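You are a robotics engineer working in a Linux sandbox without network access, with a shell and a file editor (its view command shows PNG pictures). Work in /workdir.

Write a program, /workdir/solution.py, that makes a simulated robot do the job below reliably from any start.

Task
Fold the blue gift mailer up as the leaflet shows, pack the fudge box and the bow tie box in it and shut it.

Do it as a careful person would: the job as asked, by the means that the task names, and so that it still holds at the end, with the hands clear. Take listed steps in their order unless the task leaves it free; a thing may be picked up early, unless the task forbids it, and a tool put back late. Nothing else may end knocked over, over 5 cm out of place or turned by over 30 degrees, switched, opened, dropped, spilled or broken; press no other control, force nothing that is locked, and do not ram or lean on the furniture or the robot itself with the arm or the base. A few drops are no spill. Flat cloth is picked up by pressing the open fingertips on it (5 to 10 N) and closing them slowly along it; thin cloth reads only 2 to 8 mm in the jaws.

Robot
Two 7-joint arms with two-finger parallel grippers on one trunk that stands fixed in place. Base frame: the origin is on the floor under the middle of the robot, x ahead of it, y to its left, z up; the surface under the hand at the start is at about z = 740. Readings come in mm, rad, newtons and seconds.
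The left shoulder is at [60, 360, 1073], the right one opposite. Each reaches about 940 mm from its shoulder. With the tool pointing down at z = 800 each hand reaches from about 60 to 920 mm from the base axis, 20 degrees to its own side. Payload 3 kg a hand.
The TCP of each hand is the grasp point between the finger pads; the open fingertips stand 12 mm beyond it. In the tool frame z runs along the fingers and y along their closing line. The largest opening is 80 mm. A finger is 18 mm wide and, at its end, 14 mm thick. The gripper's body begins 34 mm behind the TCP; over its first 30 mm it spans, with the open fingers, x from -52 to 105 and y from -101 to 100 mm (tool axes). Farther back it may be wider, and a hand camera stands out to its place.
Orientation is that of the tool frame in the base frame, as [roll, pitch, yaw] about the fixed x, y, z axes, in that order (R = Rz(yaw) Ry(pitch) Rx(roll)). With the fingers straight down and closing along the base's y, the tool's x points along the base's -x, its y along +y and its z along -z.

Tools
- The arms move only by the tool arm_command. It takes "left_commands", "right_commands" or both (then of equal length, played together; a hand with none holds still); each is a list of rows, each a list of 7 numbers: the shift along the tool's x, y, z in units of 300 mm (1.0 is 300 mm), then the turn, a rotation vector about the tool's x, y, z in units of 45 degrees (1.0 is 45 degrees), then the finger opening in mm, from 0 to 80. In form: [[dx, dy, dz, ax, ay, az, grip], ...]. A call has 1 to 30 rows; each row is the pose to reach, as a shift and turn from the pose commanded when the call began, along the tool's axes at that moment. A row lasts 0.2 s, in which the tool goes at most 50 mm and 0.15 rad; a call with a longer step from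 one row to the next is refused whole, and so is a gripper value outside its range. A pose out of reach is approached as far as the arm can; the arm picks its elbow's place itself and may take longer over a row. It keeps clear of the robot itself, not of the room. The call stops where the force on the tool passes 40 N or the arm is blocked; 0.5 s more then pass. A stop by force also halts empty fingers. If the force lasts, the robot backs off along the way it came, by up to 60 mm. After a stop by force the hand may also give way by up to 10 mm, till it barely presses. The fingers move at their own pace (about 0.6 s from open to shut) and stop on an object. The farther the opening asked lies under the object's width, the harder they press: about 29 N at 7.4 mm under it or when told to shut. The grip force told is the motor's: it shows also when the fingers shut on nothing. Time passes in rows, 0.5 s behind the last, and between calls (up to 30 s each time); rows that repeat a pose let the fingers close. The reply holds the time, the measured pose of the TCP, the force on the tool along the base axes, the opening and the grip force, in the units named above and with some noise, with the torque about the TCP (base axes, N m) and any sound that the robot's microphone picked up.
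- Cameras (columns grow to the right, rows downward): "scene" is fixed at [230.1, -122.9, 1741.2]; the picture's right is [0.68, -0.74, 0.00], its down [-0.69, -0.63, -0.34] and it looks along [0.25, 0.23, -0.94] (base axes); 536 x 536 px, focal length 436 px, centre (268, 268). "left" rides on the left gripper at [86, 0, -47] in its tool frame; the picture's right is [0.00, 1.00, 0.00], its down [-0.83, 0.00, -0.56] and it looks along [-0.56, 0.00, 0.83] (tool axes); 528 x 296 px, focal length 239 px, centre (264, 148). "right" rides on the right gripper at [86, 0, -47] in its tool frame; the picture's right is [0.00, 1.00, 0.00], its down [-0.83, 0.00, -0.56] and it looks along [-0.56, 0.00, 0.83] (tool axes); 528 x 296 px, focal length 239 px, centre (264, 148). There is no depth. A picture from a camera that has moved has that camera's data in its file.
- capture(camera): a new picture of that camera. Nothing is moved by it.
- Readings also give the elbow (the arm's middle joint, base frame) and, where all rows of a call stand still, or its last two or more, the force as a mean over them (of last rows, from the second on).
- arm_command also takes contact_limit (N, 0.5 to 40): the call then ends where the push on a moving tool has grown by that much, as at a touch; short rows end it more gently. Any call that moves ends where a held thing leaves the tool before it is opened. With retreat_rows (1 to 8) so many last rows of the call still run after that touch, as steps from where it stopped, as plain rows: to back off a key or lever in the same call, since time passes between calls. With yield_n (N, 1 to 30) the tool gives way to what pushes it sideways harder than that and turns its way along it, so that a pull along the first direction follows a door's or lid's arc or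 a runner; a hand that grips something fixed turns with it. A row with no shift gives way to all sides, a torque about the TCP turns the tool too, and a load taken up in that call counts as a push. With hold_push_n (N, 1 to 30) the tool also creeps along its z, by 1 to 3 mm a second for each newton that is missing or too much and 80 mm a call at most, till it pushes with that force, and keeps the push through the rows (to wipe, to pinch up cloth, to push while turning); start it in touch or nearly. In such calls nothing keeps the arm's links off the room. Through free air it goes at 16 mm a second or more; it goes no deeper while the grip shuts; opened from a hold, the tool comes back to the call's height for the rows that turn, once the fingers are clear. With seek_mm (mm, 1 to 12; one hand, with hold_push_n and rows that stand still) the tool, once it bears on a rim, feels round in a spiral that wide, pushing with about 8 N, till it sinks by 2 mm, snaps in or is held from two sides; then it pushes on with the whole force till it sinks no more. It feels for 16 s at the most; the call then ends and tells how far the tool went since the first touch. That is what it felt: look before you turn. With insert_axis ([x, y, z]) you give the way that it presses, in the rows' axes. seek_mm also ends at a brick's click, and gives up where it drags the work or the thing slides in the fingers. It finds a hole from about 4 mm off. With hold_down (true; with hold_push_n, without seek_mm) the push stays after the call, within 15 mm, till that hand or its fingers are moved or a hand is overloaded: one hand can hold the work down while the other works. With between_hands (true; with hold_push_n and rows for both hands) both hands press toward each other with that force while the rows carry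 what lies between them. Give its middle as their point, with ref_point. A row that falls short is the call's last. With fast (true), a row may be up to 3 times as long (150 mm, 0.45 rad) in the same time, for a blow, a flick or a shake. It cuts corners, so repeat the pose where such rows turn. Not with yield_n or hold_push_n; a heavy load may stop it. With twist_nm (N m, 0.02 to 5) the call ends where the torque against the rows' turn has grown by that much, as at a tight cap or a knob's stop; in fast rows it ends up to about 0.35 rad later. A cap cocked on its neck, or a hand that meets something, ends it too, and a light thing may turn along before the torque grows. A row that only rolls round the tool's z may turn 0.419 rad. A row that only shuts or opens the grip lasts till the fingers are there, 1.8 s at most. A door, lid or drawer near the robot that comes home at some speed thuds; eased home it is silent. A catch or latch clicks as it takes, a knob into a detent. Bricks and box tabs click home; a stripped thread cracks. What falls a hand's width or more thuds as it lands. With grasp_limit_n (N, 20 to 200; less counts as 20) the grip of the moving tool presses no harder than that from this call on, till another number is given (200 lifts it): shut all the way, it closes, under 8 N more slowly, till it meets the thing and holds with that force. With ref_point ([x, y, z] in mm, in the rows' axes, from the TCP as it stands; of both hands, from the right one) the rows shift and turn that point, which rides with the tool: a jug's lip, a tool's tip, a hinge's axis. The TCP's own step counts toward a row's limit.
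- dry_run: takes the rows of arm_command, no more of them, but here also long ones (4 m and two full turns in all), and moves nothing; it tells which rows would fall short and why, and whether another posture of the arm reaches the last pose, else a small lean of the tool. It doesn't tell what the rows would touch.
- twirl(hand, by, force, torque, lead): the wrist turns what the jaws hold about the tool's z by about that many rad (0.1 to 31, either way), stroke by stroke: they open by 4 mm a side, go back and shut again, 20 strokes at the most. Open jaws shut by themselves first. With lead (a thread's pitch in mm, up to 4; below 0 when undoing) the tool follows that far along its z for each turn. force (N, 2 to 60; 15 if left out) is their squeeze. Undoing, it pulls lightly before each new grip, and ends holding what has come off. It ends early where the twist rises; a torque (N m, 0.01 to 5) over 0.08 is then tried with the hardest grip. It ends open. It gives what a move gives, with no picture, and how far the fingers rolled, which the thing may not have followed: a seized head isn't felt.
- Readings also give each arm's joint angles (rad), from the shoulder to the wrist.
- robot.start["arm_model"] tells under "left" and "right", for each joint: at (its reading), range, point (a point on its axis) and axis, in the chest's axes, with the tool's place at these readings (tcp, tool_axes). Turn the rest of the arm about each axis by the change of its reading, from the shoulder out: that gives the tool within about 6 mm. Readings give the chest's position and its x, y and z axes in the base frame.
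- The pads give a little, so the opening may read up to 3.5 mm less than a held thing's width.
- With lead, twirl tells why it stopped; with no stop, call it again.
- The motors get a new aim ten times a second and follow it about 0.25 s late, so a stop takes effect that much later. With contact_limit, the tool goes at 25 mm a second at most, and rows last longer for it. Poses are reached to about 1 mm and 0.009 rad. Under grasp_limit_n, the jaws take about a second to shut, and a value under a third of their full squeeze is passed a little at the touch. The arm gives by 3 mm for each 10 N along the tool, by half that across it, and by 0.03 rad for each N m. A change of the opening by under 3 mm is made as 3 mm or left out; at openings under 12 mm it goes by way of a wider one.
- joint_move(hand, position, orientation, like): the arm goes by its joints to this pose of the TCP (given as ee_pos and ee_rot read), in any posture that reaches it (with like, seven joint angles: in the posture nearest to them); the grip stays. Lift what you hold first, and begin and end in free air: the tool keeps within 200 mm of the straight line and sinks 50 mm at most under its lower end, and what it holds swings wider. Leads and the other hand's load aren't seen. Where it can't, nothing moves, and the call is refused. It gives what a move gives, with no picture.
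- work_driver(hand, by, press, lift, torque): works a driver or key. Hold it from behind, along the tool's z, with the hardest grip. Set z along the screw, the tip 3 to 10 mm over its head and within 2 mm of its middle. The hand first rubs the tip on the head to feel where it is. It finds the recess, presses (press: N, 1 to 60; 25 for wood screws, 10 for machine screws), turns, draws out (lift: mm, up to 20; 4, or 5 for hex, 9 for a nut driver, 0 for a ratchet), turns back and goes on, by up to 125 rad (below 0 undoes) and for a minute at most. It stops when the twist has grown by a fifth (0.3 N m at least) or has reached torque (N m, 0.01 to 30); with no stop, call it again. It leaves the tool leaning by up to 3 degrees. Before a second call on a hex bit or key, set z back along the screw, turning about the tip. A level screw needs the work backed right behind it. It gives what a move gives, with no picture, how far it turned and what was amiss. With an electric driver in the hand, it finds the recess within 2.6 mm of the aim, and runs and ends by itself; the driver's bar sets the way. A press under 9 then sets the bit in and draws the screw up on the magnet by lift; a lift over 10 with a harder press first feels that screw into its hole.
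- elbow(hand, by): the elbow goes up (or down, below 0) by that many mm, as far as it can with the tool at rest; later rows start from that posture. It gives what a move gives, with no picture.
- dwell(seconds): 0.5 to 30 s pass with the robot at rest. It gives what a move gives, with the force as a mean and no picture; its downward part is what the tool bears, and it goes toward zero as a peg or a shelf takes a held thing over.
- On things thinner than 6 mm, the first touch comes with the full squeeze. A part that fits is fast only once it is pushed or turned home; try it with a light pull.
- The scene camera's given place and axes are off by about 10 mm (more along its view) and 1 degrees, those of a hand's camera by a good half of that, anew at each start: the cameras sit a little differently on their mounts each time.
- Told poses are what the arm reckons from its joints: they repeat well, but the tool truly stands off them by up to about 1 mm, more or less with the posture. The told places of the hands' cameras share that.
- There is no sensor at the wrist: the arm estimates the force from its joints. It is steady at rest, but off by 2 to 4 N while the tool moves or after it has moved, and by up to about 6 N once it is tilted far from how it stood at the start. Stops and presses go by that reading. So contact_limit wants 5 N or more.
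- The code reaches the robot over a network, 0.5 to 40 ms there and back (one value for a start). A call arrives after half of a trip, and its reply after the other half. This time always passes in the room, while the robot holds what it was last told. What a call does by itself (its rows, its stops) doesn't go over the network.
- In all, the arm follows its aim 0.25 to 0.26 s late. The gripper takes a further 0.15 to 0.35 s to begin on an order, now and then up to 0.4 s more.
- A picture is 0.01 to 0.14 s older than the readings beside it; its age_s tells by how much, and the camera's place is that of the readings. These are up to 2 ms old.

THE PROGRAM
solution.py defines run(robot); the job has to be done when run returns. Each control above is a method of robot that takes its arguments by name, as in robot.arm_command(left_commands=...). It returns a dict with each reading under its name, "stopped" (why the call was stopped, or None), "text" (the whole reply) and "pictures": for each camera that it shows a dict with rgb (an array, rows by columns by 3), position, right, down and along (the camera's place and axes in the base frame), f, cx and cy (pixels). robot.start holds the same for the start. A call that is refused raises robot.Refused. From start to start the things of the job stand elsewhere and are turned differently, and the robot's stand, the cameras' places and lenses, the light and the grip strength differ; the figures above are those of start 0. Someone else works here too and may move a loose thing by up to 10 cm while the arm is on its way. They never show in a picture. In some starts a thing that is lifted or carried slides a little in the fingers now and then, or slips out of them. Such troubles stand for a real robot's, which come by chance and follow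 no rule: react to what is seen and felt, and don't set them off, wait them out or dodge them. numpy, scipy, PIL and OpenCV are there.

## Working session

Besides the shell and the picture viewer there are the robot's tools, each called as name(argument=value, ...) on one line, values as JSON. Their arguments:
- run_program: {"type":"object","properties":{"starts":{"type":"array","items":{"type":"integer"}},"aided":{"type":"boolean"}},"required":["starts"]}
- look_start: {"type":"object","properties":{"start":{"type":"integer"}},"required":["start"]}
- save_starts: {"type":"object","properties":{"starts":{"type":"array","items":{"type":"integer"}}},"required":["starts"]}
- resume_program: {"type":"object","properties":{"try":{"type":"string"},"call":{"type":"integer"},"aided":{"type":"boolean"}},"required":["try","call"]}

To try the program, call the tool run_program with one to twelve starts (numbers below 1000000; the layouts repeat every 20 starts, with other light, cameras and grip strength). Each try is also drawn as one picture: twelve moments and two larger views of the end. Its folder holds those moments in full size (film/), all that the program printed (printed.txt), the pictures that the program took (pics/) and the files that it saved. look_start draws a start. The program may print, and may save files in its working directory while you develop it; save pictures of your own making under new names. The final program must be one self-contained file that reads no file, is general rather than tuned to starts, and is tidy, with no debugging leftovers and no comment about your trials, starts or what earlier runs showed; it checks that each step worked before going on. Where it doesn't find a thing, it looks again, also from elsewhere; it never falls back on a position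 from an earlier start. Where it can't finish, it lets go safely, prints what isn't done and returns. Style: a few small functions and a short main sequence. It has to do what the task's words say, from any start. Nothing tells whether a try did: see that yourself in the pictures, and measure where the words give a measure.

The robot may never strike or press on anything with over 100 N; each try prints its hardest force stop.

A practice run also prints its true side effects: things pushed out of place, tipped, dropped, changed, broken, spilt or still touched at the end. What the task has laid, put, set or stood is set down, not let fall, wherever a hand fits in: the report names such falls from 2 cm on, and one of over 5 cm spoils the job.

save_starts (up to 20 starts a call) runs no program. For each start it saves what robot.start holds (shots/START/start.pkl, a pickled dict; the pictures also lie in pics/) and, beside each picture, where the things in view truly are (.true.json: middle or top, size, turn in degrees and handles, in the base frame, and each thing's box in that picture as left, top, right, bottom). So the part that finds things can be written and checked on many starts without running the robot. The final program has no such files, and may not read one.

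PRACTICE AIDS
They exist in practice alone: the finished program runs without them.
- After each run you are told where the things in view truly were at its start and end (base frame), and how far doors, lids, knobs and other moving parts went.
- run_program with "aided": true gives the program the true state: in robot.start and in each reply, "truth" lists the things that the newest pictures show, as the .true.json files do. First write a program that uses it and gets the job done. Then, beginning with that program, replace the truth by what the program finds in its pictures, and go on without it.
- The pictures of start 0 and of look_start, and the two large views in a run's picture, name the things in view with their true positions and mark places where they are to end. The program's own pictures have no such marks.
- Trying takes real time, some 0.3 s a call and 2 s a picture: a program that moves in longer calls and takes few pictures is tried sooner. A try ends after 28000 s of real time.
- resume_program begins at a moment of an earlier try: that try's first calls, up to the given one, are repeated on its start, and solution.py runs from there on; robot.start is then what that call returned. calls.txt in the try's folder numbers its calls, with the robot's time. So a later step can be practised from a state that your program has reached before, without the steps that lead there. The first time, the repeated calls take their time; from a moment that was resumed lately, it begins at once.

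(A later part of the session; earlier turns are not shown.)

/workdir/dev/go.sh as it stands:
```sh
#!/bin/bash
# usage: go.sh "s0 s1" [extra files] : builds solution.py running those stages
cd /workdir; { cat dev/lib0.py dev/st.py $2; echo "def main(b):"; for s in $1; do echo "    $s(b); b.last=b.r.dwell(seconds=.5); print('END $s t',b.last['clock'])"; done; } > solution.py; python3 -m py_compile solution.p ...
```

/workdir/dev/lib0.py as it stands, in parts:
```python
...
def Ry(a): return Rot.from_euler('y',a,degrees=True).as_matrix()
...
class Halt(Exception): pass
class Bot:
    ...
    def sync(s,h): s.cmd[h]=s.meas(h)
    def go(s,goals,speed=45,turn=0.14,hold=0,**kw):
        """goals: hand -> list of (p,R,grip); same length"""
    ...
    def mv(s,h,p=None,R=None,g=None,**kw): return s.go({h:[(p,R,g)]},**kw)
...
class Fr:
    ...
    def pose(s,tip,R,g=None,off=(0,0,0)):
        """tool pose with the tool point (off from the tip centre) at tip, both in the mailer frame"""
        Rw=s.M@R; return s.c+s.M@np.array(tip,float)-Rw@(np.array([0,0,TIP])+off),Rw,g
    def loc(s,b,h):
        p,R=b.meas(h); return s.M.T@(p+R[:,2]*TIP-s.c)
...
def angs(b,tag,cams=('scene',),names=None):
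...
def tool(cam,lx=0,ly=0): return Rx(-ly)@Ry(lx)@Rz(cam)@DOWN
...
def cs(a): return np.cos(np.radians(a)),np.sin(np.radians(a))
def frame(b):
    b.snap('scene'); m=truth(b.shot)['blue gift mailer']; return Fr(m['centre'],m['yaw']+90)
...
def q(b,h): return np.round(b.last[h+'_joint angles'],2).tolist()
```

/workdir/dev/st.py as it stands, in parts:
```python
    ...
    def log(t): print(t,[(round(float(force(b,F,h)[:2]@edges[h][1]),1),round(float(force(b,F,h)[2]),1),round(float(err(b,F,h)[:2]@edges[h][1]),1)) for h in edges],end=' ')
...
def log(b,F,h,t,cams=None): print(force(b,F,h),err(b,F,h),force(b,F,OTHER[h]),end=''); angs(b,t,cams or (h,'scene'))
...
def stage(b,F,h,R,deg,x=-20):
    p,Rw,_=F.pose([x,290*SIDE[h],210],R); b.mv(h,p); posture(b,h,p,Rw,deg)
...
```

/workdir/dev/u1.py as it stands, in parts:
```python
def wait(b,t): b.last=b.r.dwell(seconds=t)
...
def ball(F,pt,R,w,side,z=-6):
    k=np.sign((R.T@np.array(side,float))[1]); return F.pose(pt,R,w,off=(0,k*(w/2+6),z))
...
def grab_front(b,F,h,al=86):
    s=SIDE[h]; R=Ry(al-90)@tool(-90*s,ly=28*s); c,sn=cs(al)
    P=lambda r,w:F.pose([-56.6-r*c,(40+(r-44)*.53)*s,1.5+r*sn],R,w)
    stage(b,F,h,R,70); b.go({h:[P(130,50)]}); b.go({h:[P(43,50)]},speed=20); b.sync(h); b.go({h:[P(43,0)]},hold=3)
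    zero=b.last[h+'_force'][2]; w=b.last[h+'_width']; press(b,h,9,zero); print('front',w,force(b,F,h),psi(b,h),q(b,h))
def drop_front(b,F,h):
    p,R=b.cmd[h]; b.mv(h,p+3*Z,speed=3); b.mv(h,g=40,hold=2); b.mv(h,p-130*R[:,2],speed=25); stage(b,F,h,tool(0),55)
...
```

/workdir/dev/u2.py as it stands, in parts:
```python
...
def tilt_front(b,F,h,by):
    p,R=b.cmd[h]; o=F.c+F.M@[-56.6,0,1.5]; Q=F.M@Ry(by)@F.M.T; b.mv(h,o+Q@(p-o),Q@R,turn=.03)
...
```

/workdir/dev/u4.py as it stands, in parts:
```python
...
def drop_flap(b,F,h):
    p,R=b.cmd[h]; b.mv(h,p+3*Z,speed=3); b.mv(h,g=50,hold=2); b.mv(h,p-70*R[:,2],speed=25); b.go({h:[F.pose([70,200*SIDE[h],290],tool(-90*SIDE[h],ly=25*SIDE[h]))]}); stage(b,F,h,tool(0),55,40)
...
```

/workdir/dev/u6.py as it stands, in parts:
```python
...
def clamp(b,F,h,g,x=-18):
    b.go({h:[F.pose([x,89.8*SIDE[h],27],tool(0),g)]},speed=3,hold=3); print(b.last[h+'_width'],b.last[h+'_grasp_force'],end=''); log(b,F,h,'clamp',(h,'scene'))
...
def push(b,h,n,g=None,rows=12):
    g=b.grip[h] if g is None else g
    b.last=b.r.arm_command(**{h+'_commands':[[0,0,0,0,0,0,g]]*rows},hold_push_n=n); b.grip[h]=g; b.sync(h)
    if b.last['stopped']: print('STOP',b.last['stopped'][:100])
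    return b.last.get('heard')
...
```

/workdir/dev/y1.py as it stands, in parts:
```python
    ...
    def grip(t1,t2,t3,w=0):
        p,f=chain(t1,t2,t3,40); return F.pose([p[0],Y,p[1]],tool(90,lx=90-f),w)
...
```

resume_program(try="075_start12", call=289, aided=true)

```text
start 12: the program ran to its end; ended at 403 s after 5 calls; force stops 0; side effects: post box front is still touched; post box right side is still touched; post box right inner is still touched; post box right roll is still touched; picture: runs/076_start12/film.png
truly, at the start (base frame, mm): blue gift mailer middle [453.0, 1.0, 741.0], turned -92.0 degrees; fudge box middle [481.0, -343.0, 749.0], turned 102.0 degrees; blue gift mailer inside top [457.0, 1.0, 743.0], turned -92.0 degrees; bow tie box middle [493.0, 328.0, 749.0], turned 135.0 degrees; blue gift mailer left inner wall middle [459.0, 195.0, 741.0], turned to 0.0 degrees (shut 90.0, open 0.0); blue gift mailer left back ear middle [543.0, 114.0, 741.0], turned to 0.0 degrees (shut 90.0, open 0.0); blue gift mailer left wall top middle [458.0, 161.0, 741.0], turned to 0.0 degrees (shut 90.0, open 0.0); blue gift mailer left outer wall middle [457.0, 126.0, 741.0], turned to -0.0 degrees (shut 90.0, open 0.0); blue gift mailer right inner wall middle [448.0, -193.0, 741.0], turned to 0.0 degrees (shut 90.0, open 0.0); blue gift mailer left lid wing middle [631.0, 101.0, 741.0], turned to 0.0 degrees (shut 90.0, open 0.0); blue gift mailer right lid wing middle [625.0, -109.0, 741.0], turned to 0.0 degrees (shut 90.0, open 0.0); blue gift mailer right back ear middle [537.0, -116.0, 741.0], turned to 0.0 degrees (shut 90.0, open 0.0); blue gift mailer right wall top middle [449.0, -159.0, 741.0], turned to 0.0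 degrees (shut 90.0, open 0.0); blue gift mailer right outer wall middle [450.0, -124.0, 741.0], turned to -0.0 degrees (shut 90.0, open 0.0); blue gift mailer left front ear middle [370.0, 118.0, 741.0], turned to -0.0 degrees (shut 90.0, open 0.0); blue gift mailer back wall middle [541.0, -1.0, 741.0], turned to -0.0 degrees (shut 90.0, open 0.0)
truly, at the end (base frame, mm): blue gift mailer middle [461.0, 1.0, 741.0], turned -92.0 degrees; fudge box middle [481.0, -343.0, 749.0], turned 102.0 degrees; blue gift mailer inside top [464.0, 1.0, 743.0], turned -92.0 degrees; bow tie box middle [493.0, 328.0, 749.0], turned 135.0 degrees; blue gift mailer right front ear middle [425.0, -88.0, 772.0], turned to 89.8 degrees (shut 90.0, open 0.0); blue gift mailer right outer wall middle [457.0, -92.0, 773.0], turned to 90.3 degrees (shut 90.0, open 0.0); blue gift mailer right inner wall middle [457.0, -86.0, 774.0], turned to 98.8 degrees (shut 90.0, open 0.0); blue gift mailer right wall top middle [457.0, -89.0, 805.0], turned to 81.6 degrees (shut 90.0, open 0.0); blue gift mailer right back ear middle [489.0, -90.0, 772.0], turned to 89.8 degrees (shut 90.0, open 0.0); blue gift mailer front wall middle [404.0, 3.0, 773.0], turned to 90.2 degrees (shut 90.0, open 0.0); blue gift mailer right lid wing middle [509.0, -106.0, 860.0], turned to 14.4 degrees (shut 90.0, open 0.0); blue gift mailer back wall middle [518.0, -2.0, 773.0], turned to 88.4 degrees (shut 90.0, open 0.0); blue gift mailer lid middle [519.0, -2.0, 859.0], turned to 1.1 degrees (shut 90.0, open 0.0); blue gift mailer left lid wing middle [524.0, 103.0, 860.0], turned to 0.2 degrees (shut 90.0, open 0.0); blue gift mailer left inner wall middle [469.0, 194.0, 749.0], turned to 13.8 degrees (shut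 90.0, open 0.0); blue gift mailer tuck flap middle [520.0, -2.0, 942.0], turned to 0.6 degrees (shut 90.0, open 0.0)
truly, parts that move: blue gift mailer left inner wall turns from 90 (shut) to 0 (open) degrees: 0 at the start, 0 to 13.8 on the way, 13.8 at the end; blue gift mailer left back ear turns from 90 (shut) to 0 (open) degrees: 0 at the start, 0 to 76.2 on the way, 76.2 at the end; blue gift mailer left wall top turns from 90 (shut) to 0 (open) degrees: 0 at the start, -0.4 to 0 on the way, -0.4 at the end; blue gift mailer left outer wall turns from 90 (shut) to 0 (open) degrees: -0 at the start, -0 to 0.4 on the way, 0.4 at the end; blue gift mailer right inner wall turns from 90 (shut) to 0 (open) degrees: 0 at the start, 0 to 122.5 on the way, 98.8 at the end; blue gift mailer left lid wing turns from 90 (shut) to 0 (open) degrees: 0 at the start, 0 to 0.2 on the way, 0.2 at the end; blue gift mailer right lid wing turns from 90 (shut) to 0 (open) degrees: 0 at the start, 0 to 14.6 on the way, 14.4 at the end; blue gift mailer right back ear turns from 90 (shut) to 0 (open) degrees: 0 at the start, 0 to 90 on the way, 89.8 at the end
click, click [-16.  -89.8  20.6] 9.3 16.4[-1.1 -3.7 27.1] [0. 0. 0.] [ 2.4 -1.3  7.3]rock ([461.0, 1.0, 741.0], -92.0, 0) bw=88 fw=90 l=1 rbe=90 rfe=90 riw=99 rlw=14 row=90 rwt=82 tf=1
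END xx t 403.3
```

```bash
cd /workdir
cat >> dev/u6.py <<'E'
def rock(b,h,n,deg=3):
    rows=[[0,0,0,0,deg*k/45,0,b.grip[h]] for k in (.33,.67,1,.67,.33,0,-.33,-.67,-1,-.67,-.33,0,0,0)]
    b.last=b.r.arm_command(**{h+'_commands':rows},hold_push_n=n,ref_point=[0,0,-34]); b.sync(h)
    if b.last['stopped']: print('STOP',b.last['stopped'][:100])
    return b.last.get('heard')
def home(b,F,h):
    ok=push(b,h,26)
    for i in range(3):
        if ok: break
        ok=rock(b,h,26)
    print(ok,i,F.loc(b,h),end=''); log(b,F,h,'home',(h,'scene'))
    if not ok: raise Halt()
    b.mv(h,b.cmd[h][0]+.5*Z,g=20,hold=3); b.mv(h,b.cmd[h][0]+90*Z,speed=20); stage(b,F,h,tool(0),55); drop_front(b,F,OTHER[h]); angs(b,'out',('scene',))
def rc(b,h='right'):
    o=OTHER[h]; F=frame(b); b.grip[o]=0; clamp(b,F,h,6.7)
    drop_flap(b,F,o); F=frame(b); grab_front(b,F,o,81); tilt_front(b,F,o,10); log(b,F,h,'tilt',(h,'scene')); home(b,F,h)
def lc(b,h='left'): F=frame(b); b.grip['right']=0; clamp(b,F,h,6.7); home(b,F,h)
def xx(b,h='right'):
    F=frame(b); b.grip['left']=0; b.mv(h,b.cmd[h][0]+.5*Z,g=20,hold=3); print(b.last[h+'_force']); b.mv(h,b.cmd[h][0]+90*Z,speed=20); stage(b,F,h,tool(0),55); drop_front(b,F,OTHER[h]); angs(b,'out',('scene',))
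E
sed -i '/89.8\*s,27\],tool(0),10)/d' dev/u6.py
dev/go.sh "xx ls lr lc" "dev/u1.py dev/u2.py dev/u3.py dev/u4.py dev/u5.py dev/u6.py"; tail -3 runs/076_start12/calls.txt
```

```text
292 402.2 s capture
293 402.2 s capture
294 403.3 s dwell
```

resume_program(try="076_start12", call=291, aided=true)

```text
start 12: the program ran to its end; ended at 487 s after 77 calls; force stops 0; side effects: none; picture: runs/077_start12/film.png
truly, at the start (base frame, mm): blue gift mailer middle [453.0, 1.0, 741.0], turned -92.0 degrees; fudge box middle [481.0, -343.0, 749.0], turned 102.0 degrees; blue gift mailer inside top [457.0, 1.0, 743.0], turned -92.0 degrees; bow tie box middle [493.0, 328.0, 749.0], turned 135.0 degrees; blue gift mailer left inner wall middle [459.0, 195.0, 741.0], turned to 0.0 degrees (shut 90.0, open 0.0); blue gift mailer left back ear middle [543.0, 114.0, 741.0], turned to 0.0 degrees (shut 90.0, open 0.0); blue gift mailer left wall top middle [458.0, 161.0, 741.0], turned to 0.0 degrees (shut 90.0, open 0.0); blue gift mailer left outer wall middle [457.0, 126.0, 741.0], turned to -0.0 degrees (shut 90.0, open 0.0); blue gift mailer right inner wall middle [448.0, -193.0, 741.0], turned to 0.0 degrees (shut 90.0, open 0.0); blue gift mailer left lid wing middle [631.0, 101.0, 741.0], turned to 0.0 degrees (shut 90.0, open 0.0); blue gift mailer right lid wing middle [625.0, -109.0, 741.0], turned to 0.0 degrees (shut 90.0, open 0.0); blue gift mailer right back ear middle [537.0, -116.0, 741.0], turned to 0.0 degrees (shut 90.0, open 0.0); blue gift mailer right wall top middle [449.0, -159.0, 741.0], turned to 0.0 degrees (shut 90.0, open 0.0); blue gift mailer right outer wall middle [450.0, -124.0, 741.0], turned to -0.0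 degrees (shut 90.0, open 0.0); blue gift mailer left front ear middle [370.0, 118.0, 741.0], turned to -0.0 degrees (shut 90.0, open 0.0); blue gift mailer back wall middle [541.0, -1.0, 741.0], turned to -0.0 degrees (shut 90.0, open 0.0)
truly, at the end (base frame, mm): blue gift mailer middle [461.0, 1.0, 741.0], turned -92.0 degrees; fudge box middle [481.0, -343.0, 749.0], turned 102.0 degrees; blue gift mailer inside top [465.0, 1.0, 743.0], turned -92.0 degrees; bow tie box middle [493.0, 328.0, 749.0], turned 135.0 degrees; blue gift mailer right lid wing middle [510.0, -105.0, 860.0], turned to 14.4 degrees (shut 90.0, open 0.0); blue gift mailer left lid wing middle [523.0, 105.0, 860.0], turned to 0.2 degrees (shut 90.0, open 0.0); blue gift mailer right wall top middle [458.0, -89.0, 805.0], turned to 89.0 degrees (shut 90.0, open 0.0); blue gift mailer left wall top middle [464.0, 92.0, 805.0], turned to 90.4 degrees (shut 90.0, open 0.0); blue gift mailer right outer wall middle [458.0, -92.0, 773.0], turned to 89.6 degrees (shut 90.0, open 0.0); blue gift mailer left outer wall middle [465.0, 95.0, 773.0], turned to 89.6 degrees (shut 90.0, open 0.0); blue gift mailer left front ear middle [432.0, 93.0, 772.0], turned to 89.5 degrees (shut 90.0, open 0.0); blue gift mailer right inner wall middle [458.0, -85.0, 774.0], turned to 90.4 degrees (shut 90.0, open 0.0); blue gift mailer left inner wall middle [464.0, 88.0, 773.0], turned to 88.9 degrees (shut 90.0, open 0.0); blue gift mailer tuck flap middle [520.0, -1.0, 942.0], turned to 0.5 degrees (shut 90.0, open 0.0); blue gift mailer lid middle [519.0, -1.0, 859.0], turned to 0.4 degrees (shut 90.0, open 0.0); blue gift mailer front wall middle [404.0, 3.0, 773.0], turned to 88.9 degrees (shut 90.0,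 open 0.0)
truly, parts that move: blue gift mailer left inner wall turns from 90 (shut) to 0 (open) degrees: 0 at the start, 0 to 99.4 on the way, 88.9 at the end; blue gift mailer left back ear turns from 90 (shut) to 0 (open) degrees: 0 at the start, 0 to 90 on the way, 90 at the end; blue gift mailer left wall top turns from 90 (shut) to 0 (open) degrees: 0 at the start, -0.4 to 99.2 on the way, 90.4 at the end; blue gift mailer left outer wall turns from 90 (shut) to 0 (open) degrees: -0 at the start, -0 to 90.4 on the way, 89.6 at the end; blue gift mailer right inner wall turns from 90 (shut) to 0 (open) degrees: 0 at the start, 0 to 114.4 on the way, 90.4 at the end; blue gift mailer left lid wing turns from 90 (shut) to 0 (open) degrees: 0 at the start, 0 to 0.2 on the way, 0.2 at the end; blue gift mailer right lid wing turns from 90 (shut) to 0 (open) degrees: 0 at the start, 0 to 14.4 on the way, 14.4 at the end; blue gift mailer right back ear turns from 90 (shut) to 0 (open) degrees: 0 at the start, 0 to 89.5 on the way, 89.5 at the end
[-0.9, -1.1, 25.0]
out ([461.0, 2.0, 741.0], -92.0, 0) rfe=90 riw=90 rlw=14 row=90 rwt=89 tf=1
END xx t 418.5
front 2.9 [0.6 1.  9.3] 51 [-0.7, 1.02, 1.02, 2.44, -1.76, 0.33, 0.2]
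[ 2.5  3.1 -0.6] [-0.   0.9  0.2] [0.4 0.9 9.9]44 ([461.0, 1.0, 743.0], -92.0, 2) fw=89 lbe=77 lfe=82 liw=29 low=25 lwt=10
[ 0.2 -0.7  0.9] [-0.1  0.4  0.6] [1.  1.2 9.3]100 ([462.0, 1.0, 742.0], -92.0, 1) fw=89 lfe=89 liw=25 low=88 lwt=8 l=1 tf=1
up ([461.0, 1.0, 742.0], -92.0, 1) bw=87 fw=89 lfe=85 liw=16 lwt=1 l=1
END ls t 443.1
[ 1.6 -1.   0.8] [ 0.3  0.3 -0. ] [1.1 1.6 9.1]2 ([461.0, 1.0, 742.0], -92.0, 1) bw=88 fw=89 lbe=89 lfe=89 liw=19 low=88 lwt=4
[1.5 0.9 0.7] [ 0.6 -0.4  0.7] [1.7 1.8 9.3]3 ([461.0, 1.0, 742.0], -92.0, 1) bw=88 fw=89 lbe=90 lfe=90 liw=36 low=90 lwt=17 l=1
[2.7 1.9 0.7] [0.2 0.1 0.5] [1.5 3.  9.7]4 ([461.0, 1.0, 742.0], -92.0, 0) bw=88 fw=88 lfe=90 liw=42 low=90 lwt=36 l=1
[ 0.3 -0.8  3.4] [ 0.1 -0.2  0.9] [1.2 2.1 8.9]5 ([462.0, 1.0, 742.0], -92.0, 0) bw=88 fw=88 lfe=90 liw=44 low=90 lwt=70 l=1
[-0.9  2.2  3.4] [ 0.2 -0.4  0.9] [1.3 2.5 9.7]6 ([462.0, 1.0, 742.0], -92.0, 0) bw=88 fw=88 lfe=90 liw=49 low=90 lwt=99 l=1
[ 1.7 -2.9  9.4] [ 0.2 -2.6  3.6] [0.9 1.7 9.5]7 ([462.0, 1.0, 741.0], -92.0, 0) bw=88 fw=88 lfe=90 liw=61 low=90 lwt=99 l=1
END lr t 458.7
19.1 33.2[-0.9 -7.4  7.2] [-0.2 -3.8  3.6] [1.9 4.9 9.3]clamp ([461.0, 2.0, 741.0], -92.0, 0) bw=88 fw=88 lfe=89 liw=70 low=89 l=1
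click, click 2 [-16.7  89.6  20.5][-3.9  6.1 24.5] [0. 0. 0.] [2.6 2.7 9.2]home ([462.0, 2.0, 741.0], -92.0, 0) bw=89 fw=88 lfe=90 liw=99 low=90
out ([461.0, 1.0, 741.0], -92.0, 0) lfe=90 liw=89 low=90 lwt=90
END lc t 487.5
```

```bash
cd /workdir
grep dwell runs/077_start12/calls.txt | tail -5 | tr '\n' ';'; cat > dev/x.py <<'E'
MUTE={'rwt','rbe','rfe','riw','row','rlw'}
def xx(b,h='left'):
    F=frame(b); b.grip['right']=0
    def L(t): print(F.loc(b,h),b.last[h+'_width'],b.last[h+'_grasp_force'],end=''); log(b,F,h,t,(h,'scene','right'))
    for z,g in ((24,15),(24,0),(21,0)):
        b.go({h:[F.pose([-18,90.5,z],tool(0),g)]},speed=3,hold=4); L((z,g))
    ok=push(b,h,26,6.7); L(ok)
    for i in range(3):
        if ok: break
        ok=rock(b,h,26); L(ok)
E
dev/go.sh "xx" "dev/u1.py dev/u2.py dev/u3.py dev/u4.py dev/u5.py dev/u6.py dev/x.py"
```

```text
303 418.5 s dwell;321 440.6 s dwell;325 443.1 s dwell;348 458.7 s dwell;368 487.5 s dwell;
```

resume_program(try="077_start12", call=348, aided=true)

```text
start 12: the program ran to its end; ended at 472 s after 22 calls; force stops 0; side effects: post box front is still touched; post box left side is still touched; post box left inner is still touched; picture: runs/078_start12/film.png
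truly, at the start (base frame, mm): blue gift mailer middle [453.0, 1.0, 741.0], turned -92.0 degrees; fudge box middle [481.0, -343.0, 749.0], turned 102.0 degrees; blue gift mailer inside top [457.0, 1.0, 743.0], turned -92.0 degrees; bow tie box middle [493.0, 328.0, 749.0], turned 135.0 degrees; blue gift mailer left inner wall middle [459.0, 195.0, 741.0], turned to 0.0 degrees (shut 90.0, open 0.0); blue gift mailer left back ear middle [543.0, 114.0, 741.0], turned to 0.0 degrees (shut 90.0, open 0.0); blue gift mailer left wall top middle [458.0, 161.0, 741.0], turned to 0.0 degrees (shut 90.0, open 0.0); blue gift mailer left outer wall middle [457.0, 126.0, 741.0], turned to -0.0 degrees (shut 90.0, open 0.0); blue gift mailer right inner wall middle [448.0, -193.0, 741.0], turned to 0.0 degrees (shut 90.0, open 0.0); blue gift mailer left lid wing middle [631.0, 101.0, 741.0], turned to 0.0 degrees (shut 90.0, open 0.0); blue gift mailer right lid wing middle [625.0, -109.0, 741.0], turned to 0.0 degrees (shut 90.0, open 0.0); blue gift mailer right back ear middle [537.0, -116.0, 741.0], turned to 0.0 degrees (shut 90.0, open 0.0); blue gift mailer right wall top middle [449.0, -159.0, 741.0], turned to 0.0 degrees (shut 90.0, open 0.0); blue gift mailer right outer wall middle [450.0, -124.0, 741.0], turned to -0.0 degrees (shut 90.0, open 0.0); blue gift mailer left front ear middle [370.0, 118.0, 741.0], turned to -0.0 degrees (shut 90.0, open 0.0); blue gift mailer back wall middle [541.0, -1.0, 741.0], turned to -0.0 degrees (shut 90.0, open 0.0)
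truly, at the end (base frame, mm): blue gift mailer middle [461.0, 2.0, 741.0], turned -92.0 degrees; fudge box middle [481.0, -343.0, 749.0], turned 102.0 degrees; bow tie box middle [493.0, 328.0, 749.0], turned 135.0 degrees; blue gift mailer left front ear middle [432.0, 93.0, 773.0], turned to 89.9 degrees (shut 90.0, open 0.0); blue gift mailer left inner wall middle [465.0, 89.0, 774.0], turned to 99.0 degrees (shut 90.0, open 0.0); blue gift mailer left outer wall middle [465.0, 95.0, 773.0], turned to 90.3 degrees (shut 90.0, open 0.0); blue gift mailer front wall middle [404.0, 4.0, 773.0], turned to 87.7 degrees (shut 90.0, open 0.0); blue gift mailer right front ear middle [426.0, -87.0, 773.0], turned to 89.5 degrees (shut 90.0, open 0.0); blue gift mailer right wall top middle [458.0, -88.0, 805.0], turned to 89.0 degrees (shut 90.0, open 0.0); blue gift mailer right outer wall middle [458.0, -91.0, 773.0], turned to 89.5 degrees (shut 90.0, open 0.0); blue gift mailer left lid wing middle [524.0, 105.0, 860.0], turned to 0.2 degrees (shut 90.0, open 0.0); blue gift mailer back wall middle [519.0, 0.0, 773.0], turned to 88.5 degrees (shut 90.0, open 0.0); blue gift mailer lid middle [520.0, 0.0, 859.0], turned to 0.6 degrees (shut 90.0, open 0.0); blue gift mailer right lid wing middle [511.0, -104.0, 860.0], turned to 14.4 degrees (shut 90.0, open 0.0); blue gift mailer tuck flap middle [521.0, 0.0, 942.0], turned to 0.5 degrees (shut 90.0, open 0.0)
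truly, parts that move: blue gift mailer left inner wall turns from 90 (shut) to 0 (open) degrees: 0 at the start, 0 to 99.2 on the way, 99 at the end; blue gift mailer left back ear turns from 90 (shut) to 0 (open) degrees: 0 at the start, 0 to 0 on the way, 0 at the end; blue gift mailer left wall top turns from 90 (shut) to 0 (open) degrees: 0 at the start, 0 to 0 on the way, 0 at the end; blue gift mailer left outer wall turns from 90 (shut) to 0 (open) degrees: -0 at the start, -0 to 90.4 on the way, 90.3 at the end; blue gift mailer right inner wall turns from 90 (shut) to 0 (open) degrees: 0 at the start, 0 to 114.4 on the way, 90.3 at the end; blue gift mailer left lid wing turns from 90 (shut) to 0 (open) degrees: 0 at the start, 0 to 0.2 on the way, 0.2 at the end; blue gift mailer right lid wing turns from 90 (shut) to 0 (open) degrees: 0 at the start, 0 to 14.4 on the way, 14.4 at the end; blue gift mailer right back ear turns from 90 (shut) to 0 (open) degrees: 0 at the start, 0 to 0 on the way, 0 at the end
[-18.2  85.5  30.5] 20.3 22.2[ -0.7 -12.8  20.5] [-0.2 -4.9  6.5] [2.4 5.4 9.4](24, 15) ([461.0, 2.0, 741.0], -92.0, 0) bw=88 fw=88 lfe=89 liw=66 low=89 l=1
[-18.2  85.8  30.6] 19.4 34.8[ -2.4 -10.9  21.7] [-0.2 -4.6  6.6] [2.4 5.7 9.1](24, 0) ([461.0, 2.0, 741.0], -92.0, 0) bw=88 fw=88 lfe=89 liw=70 low=89 l=1
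[-18.2  86.   30.6] 19.4 34.1[-3.7 -9.5 29.1] [-0.2 -4.4  9.6] [2.7 5.9 9.1](21, 0) ([461.0, 2.0, 741.0], -92.0, 0) bw=88 fw=88 lfe=89 liw=71 low=89 l=1
[-17.9  86.2  30.5] 18.8 32.3[ -2.4 -10.6  24.4] [0. 0. 0.] [2.4 6.  9.3]None ([461.0, 2.0, 741.0], -92.0, 0) bw=88 fw=88 lfe=89 liw=73 low=89 l=1
[-17.4  90.6  27.4] 9.6 19.7[-1.   1.3 22.8] [0. 0. 0.] [2.2 5.5 9.6]click, click ([461.0, 2.0, 741.0], -92.0, 0) bw=88 fw=88 lfe=90 liw=99 low=90 l=1
END xx t 471.9
```

```bash
cd /workdir
cat > dev/v1.py <<'E'
MUTE={'rwt','rbe','rfe','riw','row','lwt','lbe','lfe','liw','low'}
def wing(b,F,h):
    s=SIDE[h]; R=tool(90*s,ly=60*s); B=lambda pt:ball(F,pt,R,80,(1,0,0))
    def P(p):
        c,sn=cs(p); a=np.interp(p,(50,120),(40,30)); return B([60-a*sn+9.5*c,s*(82+a*c+9.5*sn),116])
    stage(b,F,h,R,0); b.go({h:[B([78,175*s,125]),B([78,122*s,116])]},speed=30); b.sync(h)
    for A in (range(0,31,10),range(40,91,10),[100,110,120,130,140]):
        b.go({h:[P(p) for p in A]},speed=8); log(b,F,h,A[-1],('scene',h))
    wait(b,4); b.go({h:[P(110),P(80),B([25,175*s,125])]},speed=30); stage(b,F,h,tool(0),55); angs(b,'',('scene',))
def g1(b,h='left'): F=frame(b); grab_front(b,F,OTHER[h],88.5); wing(b,frame(b),h); drop_front(b,F,OTHER[h])
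def g2(b,h='right'): F=frame(b); grab_front(b,F,OTHER[h],88.5); wing(b,frame(b),h)
O=np.array([58.2,64.4])
def dirv(a): return np.array([-cs(a)[1],cs(a)[0]])
def on_flap(F,h,l,f,r,w):
    p=O+109.4*dirv(l)+r*dirv(l+f); return F.pose([p[0],22*SIDE[h],p[1]],Ry(-(l+f))@tool(-90*SIDE[h]),w)
def g3(b,h='right'):
    b.grip[OTHER[h]]=0; F=frame(b); P=lambda l,f,r=19,w=0:on_flap(F,h,l,f,r,w); R=tool(-90*SIDE[h])
    stage(b,F,h,R,55,60); b.go({h:[F.pose([62,170*SIDE[h],270],R,50),P(-1,0,85,50)]}); b.go({h:[P(-1,0,19,50)]},speed=20); b.sync(h); b.go({h:[P(-1,0)]},hold=3); print(b.last[h+'_width'],q(b,h))
    for A in ([(-8,0),(-16,0),(-24,5)],[(-30,15),(-36,30),(-45,45)],[(-55,60),(-65,75),(-75,90)],[(-85,103),(-95,116)]):
        b.go({h:[P(*a) for a in A]},speed=8,turn=.06); print(b.last[h+'_width'],end=''); log(b,F,h,A[-1],('scene',h))
    wait(b,4); b.go({h:[P(-95,116,19,30)]},hold=2); b.go({h:[P(-75,95,40,60),P(-55,72,85,60)]},speed=20); angs(b,'',('scene',h))
    b.go({h:[F.pose([100,170*SIDE[h],270],R)]}); stage(b,F,h,tool(0),55); drop_front(b,F,OTHER[h]); angs(b,'',('scene',))
E
B="dev/u1.py dev/u2.py dev/u3.py dev/u4.py dev/u5.py dev/u6.py"; echo $B > dev/B; dev/go.sh "g1 g2 g3" "$B dev/v1.py"
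```

```text
(no output)
```

resume_program(try="077_start12", call=368, aided=true)

```text
start 12: the program ran to its end; ended at 612 s after 90 calls; force stops 0; side effects: none; picture: runs/079_start12/film.png
truly, at the start (base frame, mm): blue gift mailer middle [453.0, 1.0, 741.0], turned -92.0 degrees; fudge box middle [481.0, -343.0, 749.0], turned 102.0 degrees; blue gift mailer inside top [457.0, 1.0, 743.0], turned -92.0 degrees; bow tie box middle [493.0, 328.0, 749.0], turned 135.0 degrees; blue gift mailer left inner wall middle [459.0, 195.0, 741.0], turned to 0.0 degrees (shut 90.0, open 0.0); blue gift mailer left back ear middle [543.0, 114.0, 741.0], turned to 0.0 degrees (shut 90.0, open 0.0); blue gift mailer left wall top middle [458.0, 161.0, 741.0], turned to 0.0 degrees (shut 90.0, open 0.0); blue gift mailer left outer wall middle [457.0, 126.0, 741.0], turned to -0.0 degrees (shut 90.0, open 0.0); blue gift mailer right inner wall middle [448.0, -193.0, 741.0], turned to 0.0 degrees (shut 90.0, open 0.0); blue gift mailer left lid wing middle [631.0, 101.0, 741.0], turned to 0.0 degrees (shut 90.0, open 0.0); blue gift mailer right lid wing middle [625.0, -109.0, 741.0], turned to 0.0 degrees (shut 90.0, open 0.0); blue gift mailer right back ear middle [537.0, -116.0, 741.0], turned to 0.0 degrees (shut 90.0, open 0.0); blue gift mailer right wall top middle [449.0, -159.0, 741.0], turned to 0.0 degrees (shut 90.0, open 0.0); blue gift mailer right outer wall middle [450.0, -124.0, 741.0], turned to -0.0 degrees (shut 90.0, open 0.0); blue gift mailer left front ear middle [370.0, 118.0, 741.0], turned to -0.0 degrees (shut 90.0, open 0.0); blue gift mailer back wall middle [541.0, -1.0, 741.0], turned to -0.0 degrees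 (shut 90.0, open 0.0)
truly, at the end (base frame, mm): blue gift mailer middle [459.0, -24.0, 741.0], turned -92.0 degrees; fudge box middle [481.0, -343.0, 749.0], turned 102.0 degrees; blue gift mailer inside top [463.0, -25.0, 743.0], turned -92.0 degrees; bow tie box middle [493.0, 328.0, 749.0], turned 135.0 degrees; blue gift mailer left wall top middle [463.0, 66.0, 805.0], turned to 90.4 degrees (shut 90.0, open 0.0); blue gift mailer right wall top middle [456.0, -115.0, 805.0], turned to 88.8 degrees (shut 90.0, open 0.0); blue gift mailer right lid wing middle [545.0, -112.0, 855.0], turned to 84.5 degrees (shut 90.0, open 0.0); blue gift mailer left lid wing middle [552.0, 56.0, 855.0], turned to 85.2 degrees (shut 90.0, open 0.0); blue gift mailer left outer wall middle [463.0, 69.0, 773.0], turned to 89.6 degrees (shut 90.0, open 0.0); blue gift mailer right outer wall middle [456.0, -118.0, 773.0], turned to 89.6 degrees (shut 90.0, open 0.0); blue gift mailer left inner wall middle [462.0, 62.0, 773.0], turned to 88.9 degrees (shut 90.0, open 0.0); blue gift mailer right inner wall middle [456.0, -111.0, 774.0], turned to 90.5 degrees (shut 90.0, open 0.0); blue gift mailer right back ear middle [487.0, -116.0, 772.0], turned to 89.5 degrees (shut 90.0, open 0.0); blue gift mailer lid middle [561.0, -28.0, 836.0], turned to -55.1 degrees (shut 90.0, open 0.0); blue gift mailer tuck flap middle [602.0, -30.0, 894.0], turned to 63.6 degrees (shut 90.0, open 0.0); blue gift mailer front wall middle [402.0, -22.0, 773.0], turned to 89.0 degrees (shut 90.0, open 0.0)
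truly, parts that move: blue gift mailer left inner wall turns from 90 (shut) to 0 (open) degrees: 0 at the start, 0 to 99.4 on the way, 88.9 at the end; blue gift mailer left back ear turns from 90 (shut) to 0 (open) degrees: 0 at the start, 0 to 89.5 on the way, 89.5 at the end; blue gift mailer left wall top turns from 90 (shut) to 0 (open) degrees: 0 at the start, 0 to 90.4 on the way, 90.4 at the end; blue gift mailer left outer wall turns from 90 (shut) to 0 (open) degrees: -0 at the start, -0 to 90.4 on the way, 89.6 at the end; blue gift mailer right inner wall turns from 90 (shut) to 0 (open) degrees: 0 at the start, 0 to 90.5 on the way, 90.5 at the end; blue gift mailer left lid wing turns from 90 (shut) to 0 (open) degrees: 0 at the start, 0 to 147.9 on the way, 85.2 at the end; blue gift mailer right lid wing turns from 90 (shut) to 0 (open) degrees: 0 at the start, 0 to 146.9 on the way, 84.5 at the end; blue gift mailer right back ear turns from 90 (shut) to 0 (open) degrees: 0 at the start, 0 to 89.5 on the way, 89.5 at the end
front 2.9 [-0.2  0.1  7.8] 50 [-0.7, 1.01, 1.02, 2.45, -1.72, 0.33, 0.17]
[2.  1.6 0.1] [ 0.6  1.2 -0.2] [-0.1 -0.7  8.2]30 ([461.0, 2.0, 743.0], -92.0, 2) bw=91 fw=90 llw=10 l=4 rlw=14
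[ 2.   2.8 -1.4] [0.7 1.9 0.2] [-0.5  0.4  8.1]90 ([462.0, 1.0, 744.0], -92.0, 2) bw=91 fw=91 llw=88 l=2 rlw=11
[ 0.9  2.5 -0.8] [-0.   1.2  0.6] [ 0.6 -1.   8.9]140 ([463.0, 0.0, 742.0], -93.0, 1) bw=90 fw=89 llw=148 l=-1 rlw=11
 ([462.0, 1.0, 742.0], -92.0, 0) bw=90 fw=89 llw=85 l=-1 rlw=11
END g1 t 533.5
front 2.9 [0.7 1.8 7.9] 50 [-0.72, 1.0, 1.01, 2.46, -1.61, 0.31, -0.0]
[-0.1  1.8 -2.4] [0.2 0.2 0.8] [0.9 0.2 6.4]30 ([459.0, -24.0, 742.0], -92.0, 1) bw=90 fw=89 llw=117 rlw=26
[ 1.6 -0.7 -2.6] [ 0.3 -0.2 -0.1] [ 1.1  1.6 10.4]90 ([460.0, -24.0, 742.0], -92.0, 1) bw=90 fw=89 llw=118 l=1 rlw=90
[-0.2 -0.9 -2.1] [ 0.5 -0.6  1.4] [ 1.6  1.2 10.2]140 ([461.0, -23.0, 742.0], -91.0, 1) fw=89 llw=118 l=-1 rlw=147
 ([459.0, -24.0, 742.0], -92.0, 0) bw=90 fw=89 llw=115 l=-2
END g2 t 570.2
2.9 [-0.67, 0.77, 1.39, 2.11, -0.87, 1.08, -0.36]
2.9[-2.2  0.2  2.2] [-0.6  0.3  0.7] [ 3.4 -2.3  5.6](-24, 5) ([460.0, -25.0, 742.0], -92.0, 0) bw=85 fw=88 llw=104 l=-17 rlw=85 tf=2
2.9[-0.5  1.4  6.4] [0.3 0.5 2.8] [ 3.6 -1.7  5.4](-45, 45) ([460.0, -25.0, 741.0], -92.0, 0) bw=86 fw=88 llw=85 l=-38 rlw=85 tf=41
2.9[0.8 1.  3.5] [0.8 0.1 2.2] [ 2.9 -1.   6. ](-75, 90) ([460.0, -25.0, 741.0], -92.0, 0) bw=88 fw=88 llw=85 l=-71 rlw=85 tf=88
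2.9[0.9 0.9 2.3] [ 0.6 -0.3  1.1] [ 2.6 -0.   5.8](-95, 116) ([459.0, -25.0, 741.0], -92.0, 0) bw=88 fw=88 llw=85 l=-92 rlw=85 tf=115
 ([459.0, -25.0, 742.0], -92.0, 0) bw=90 fw=89 llw=85 l=-56 rlw=85 tf=64
 ([459.0, -24.0, 741.0], -92.0, 0) fw=89 llw=85 l=-55 rlw=84 tf=64
END g3 t 612.5
```

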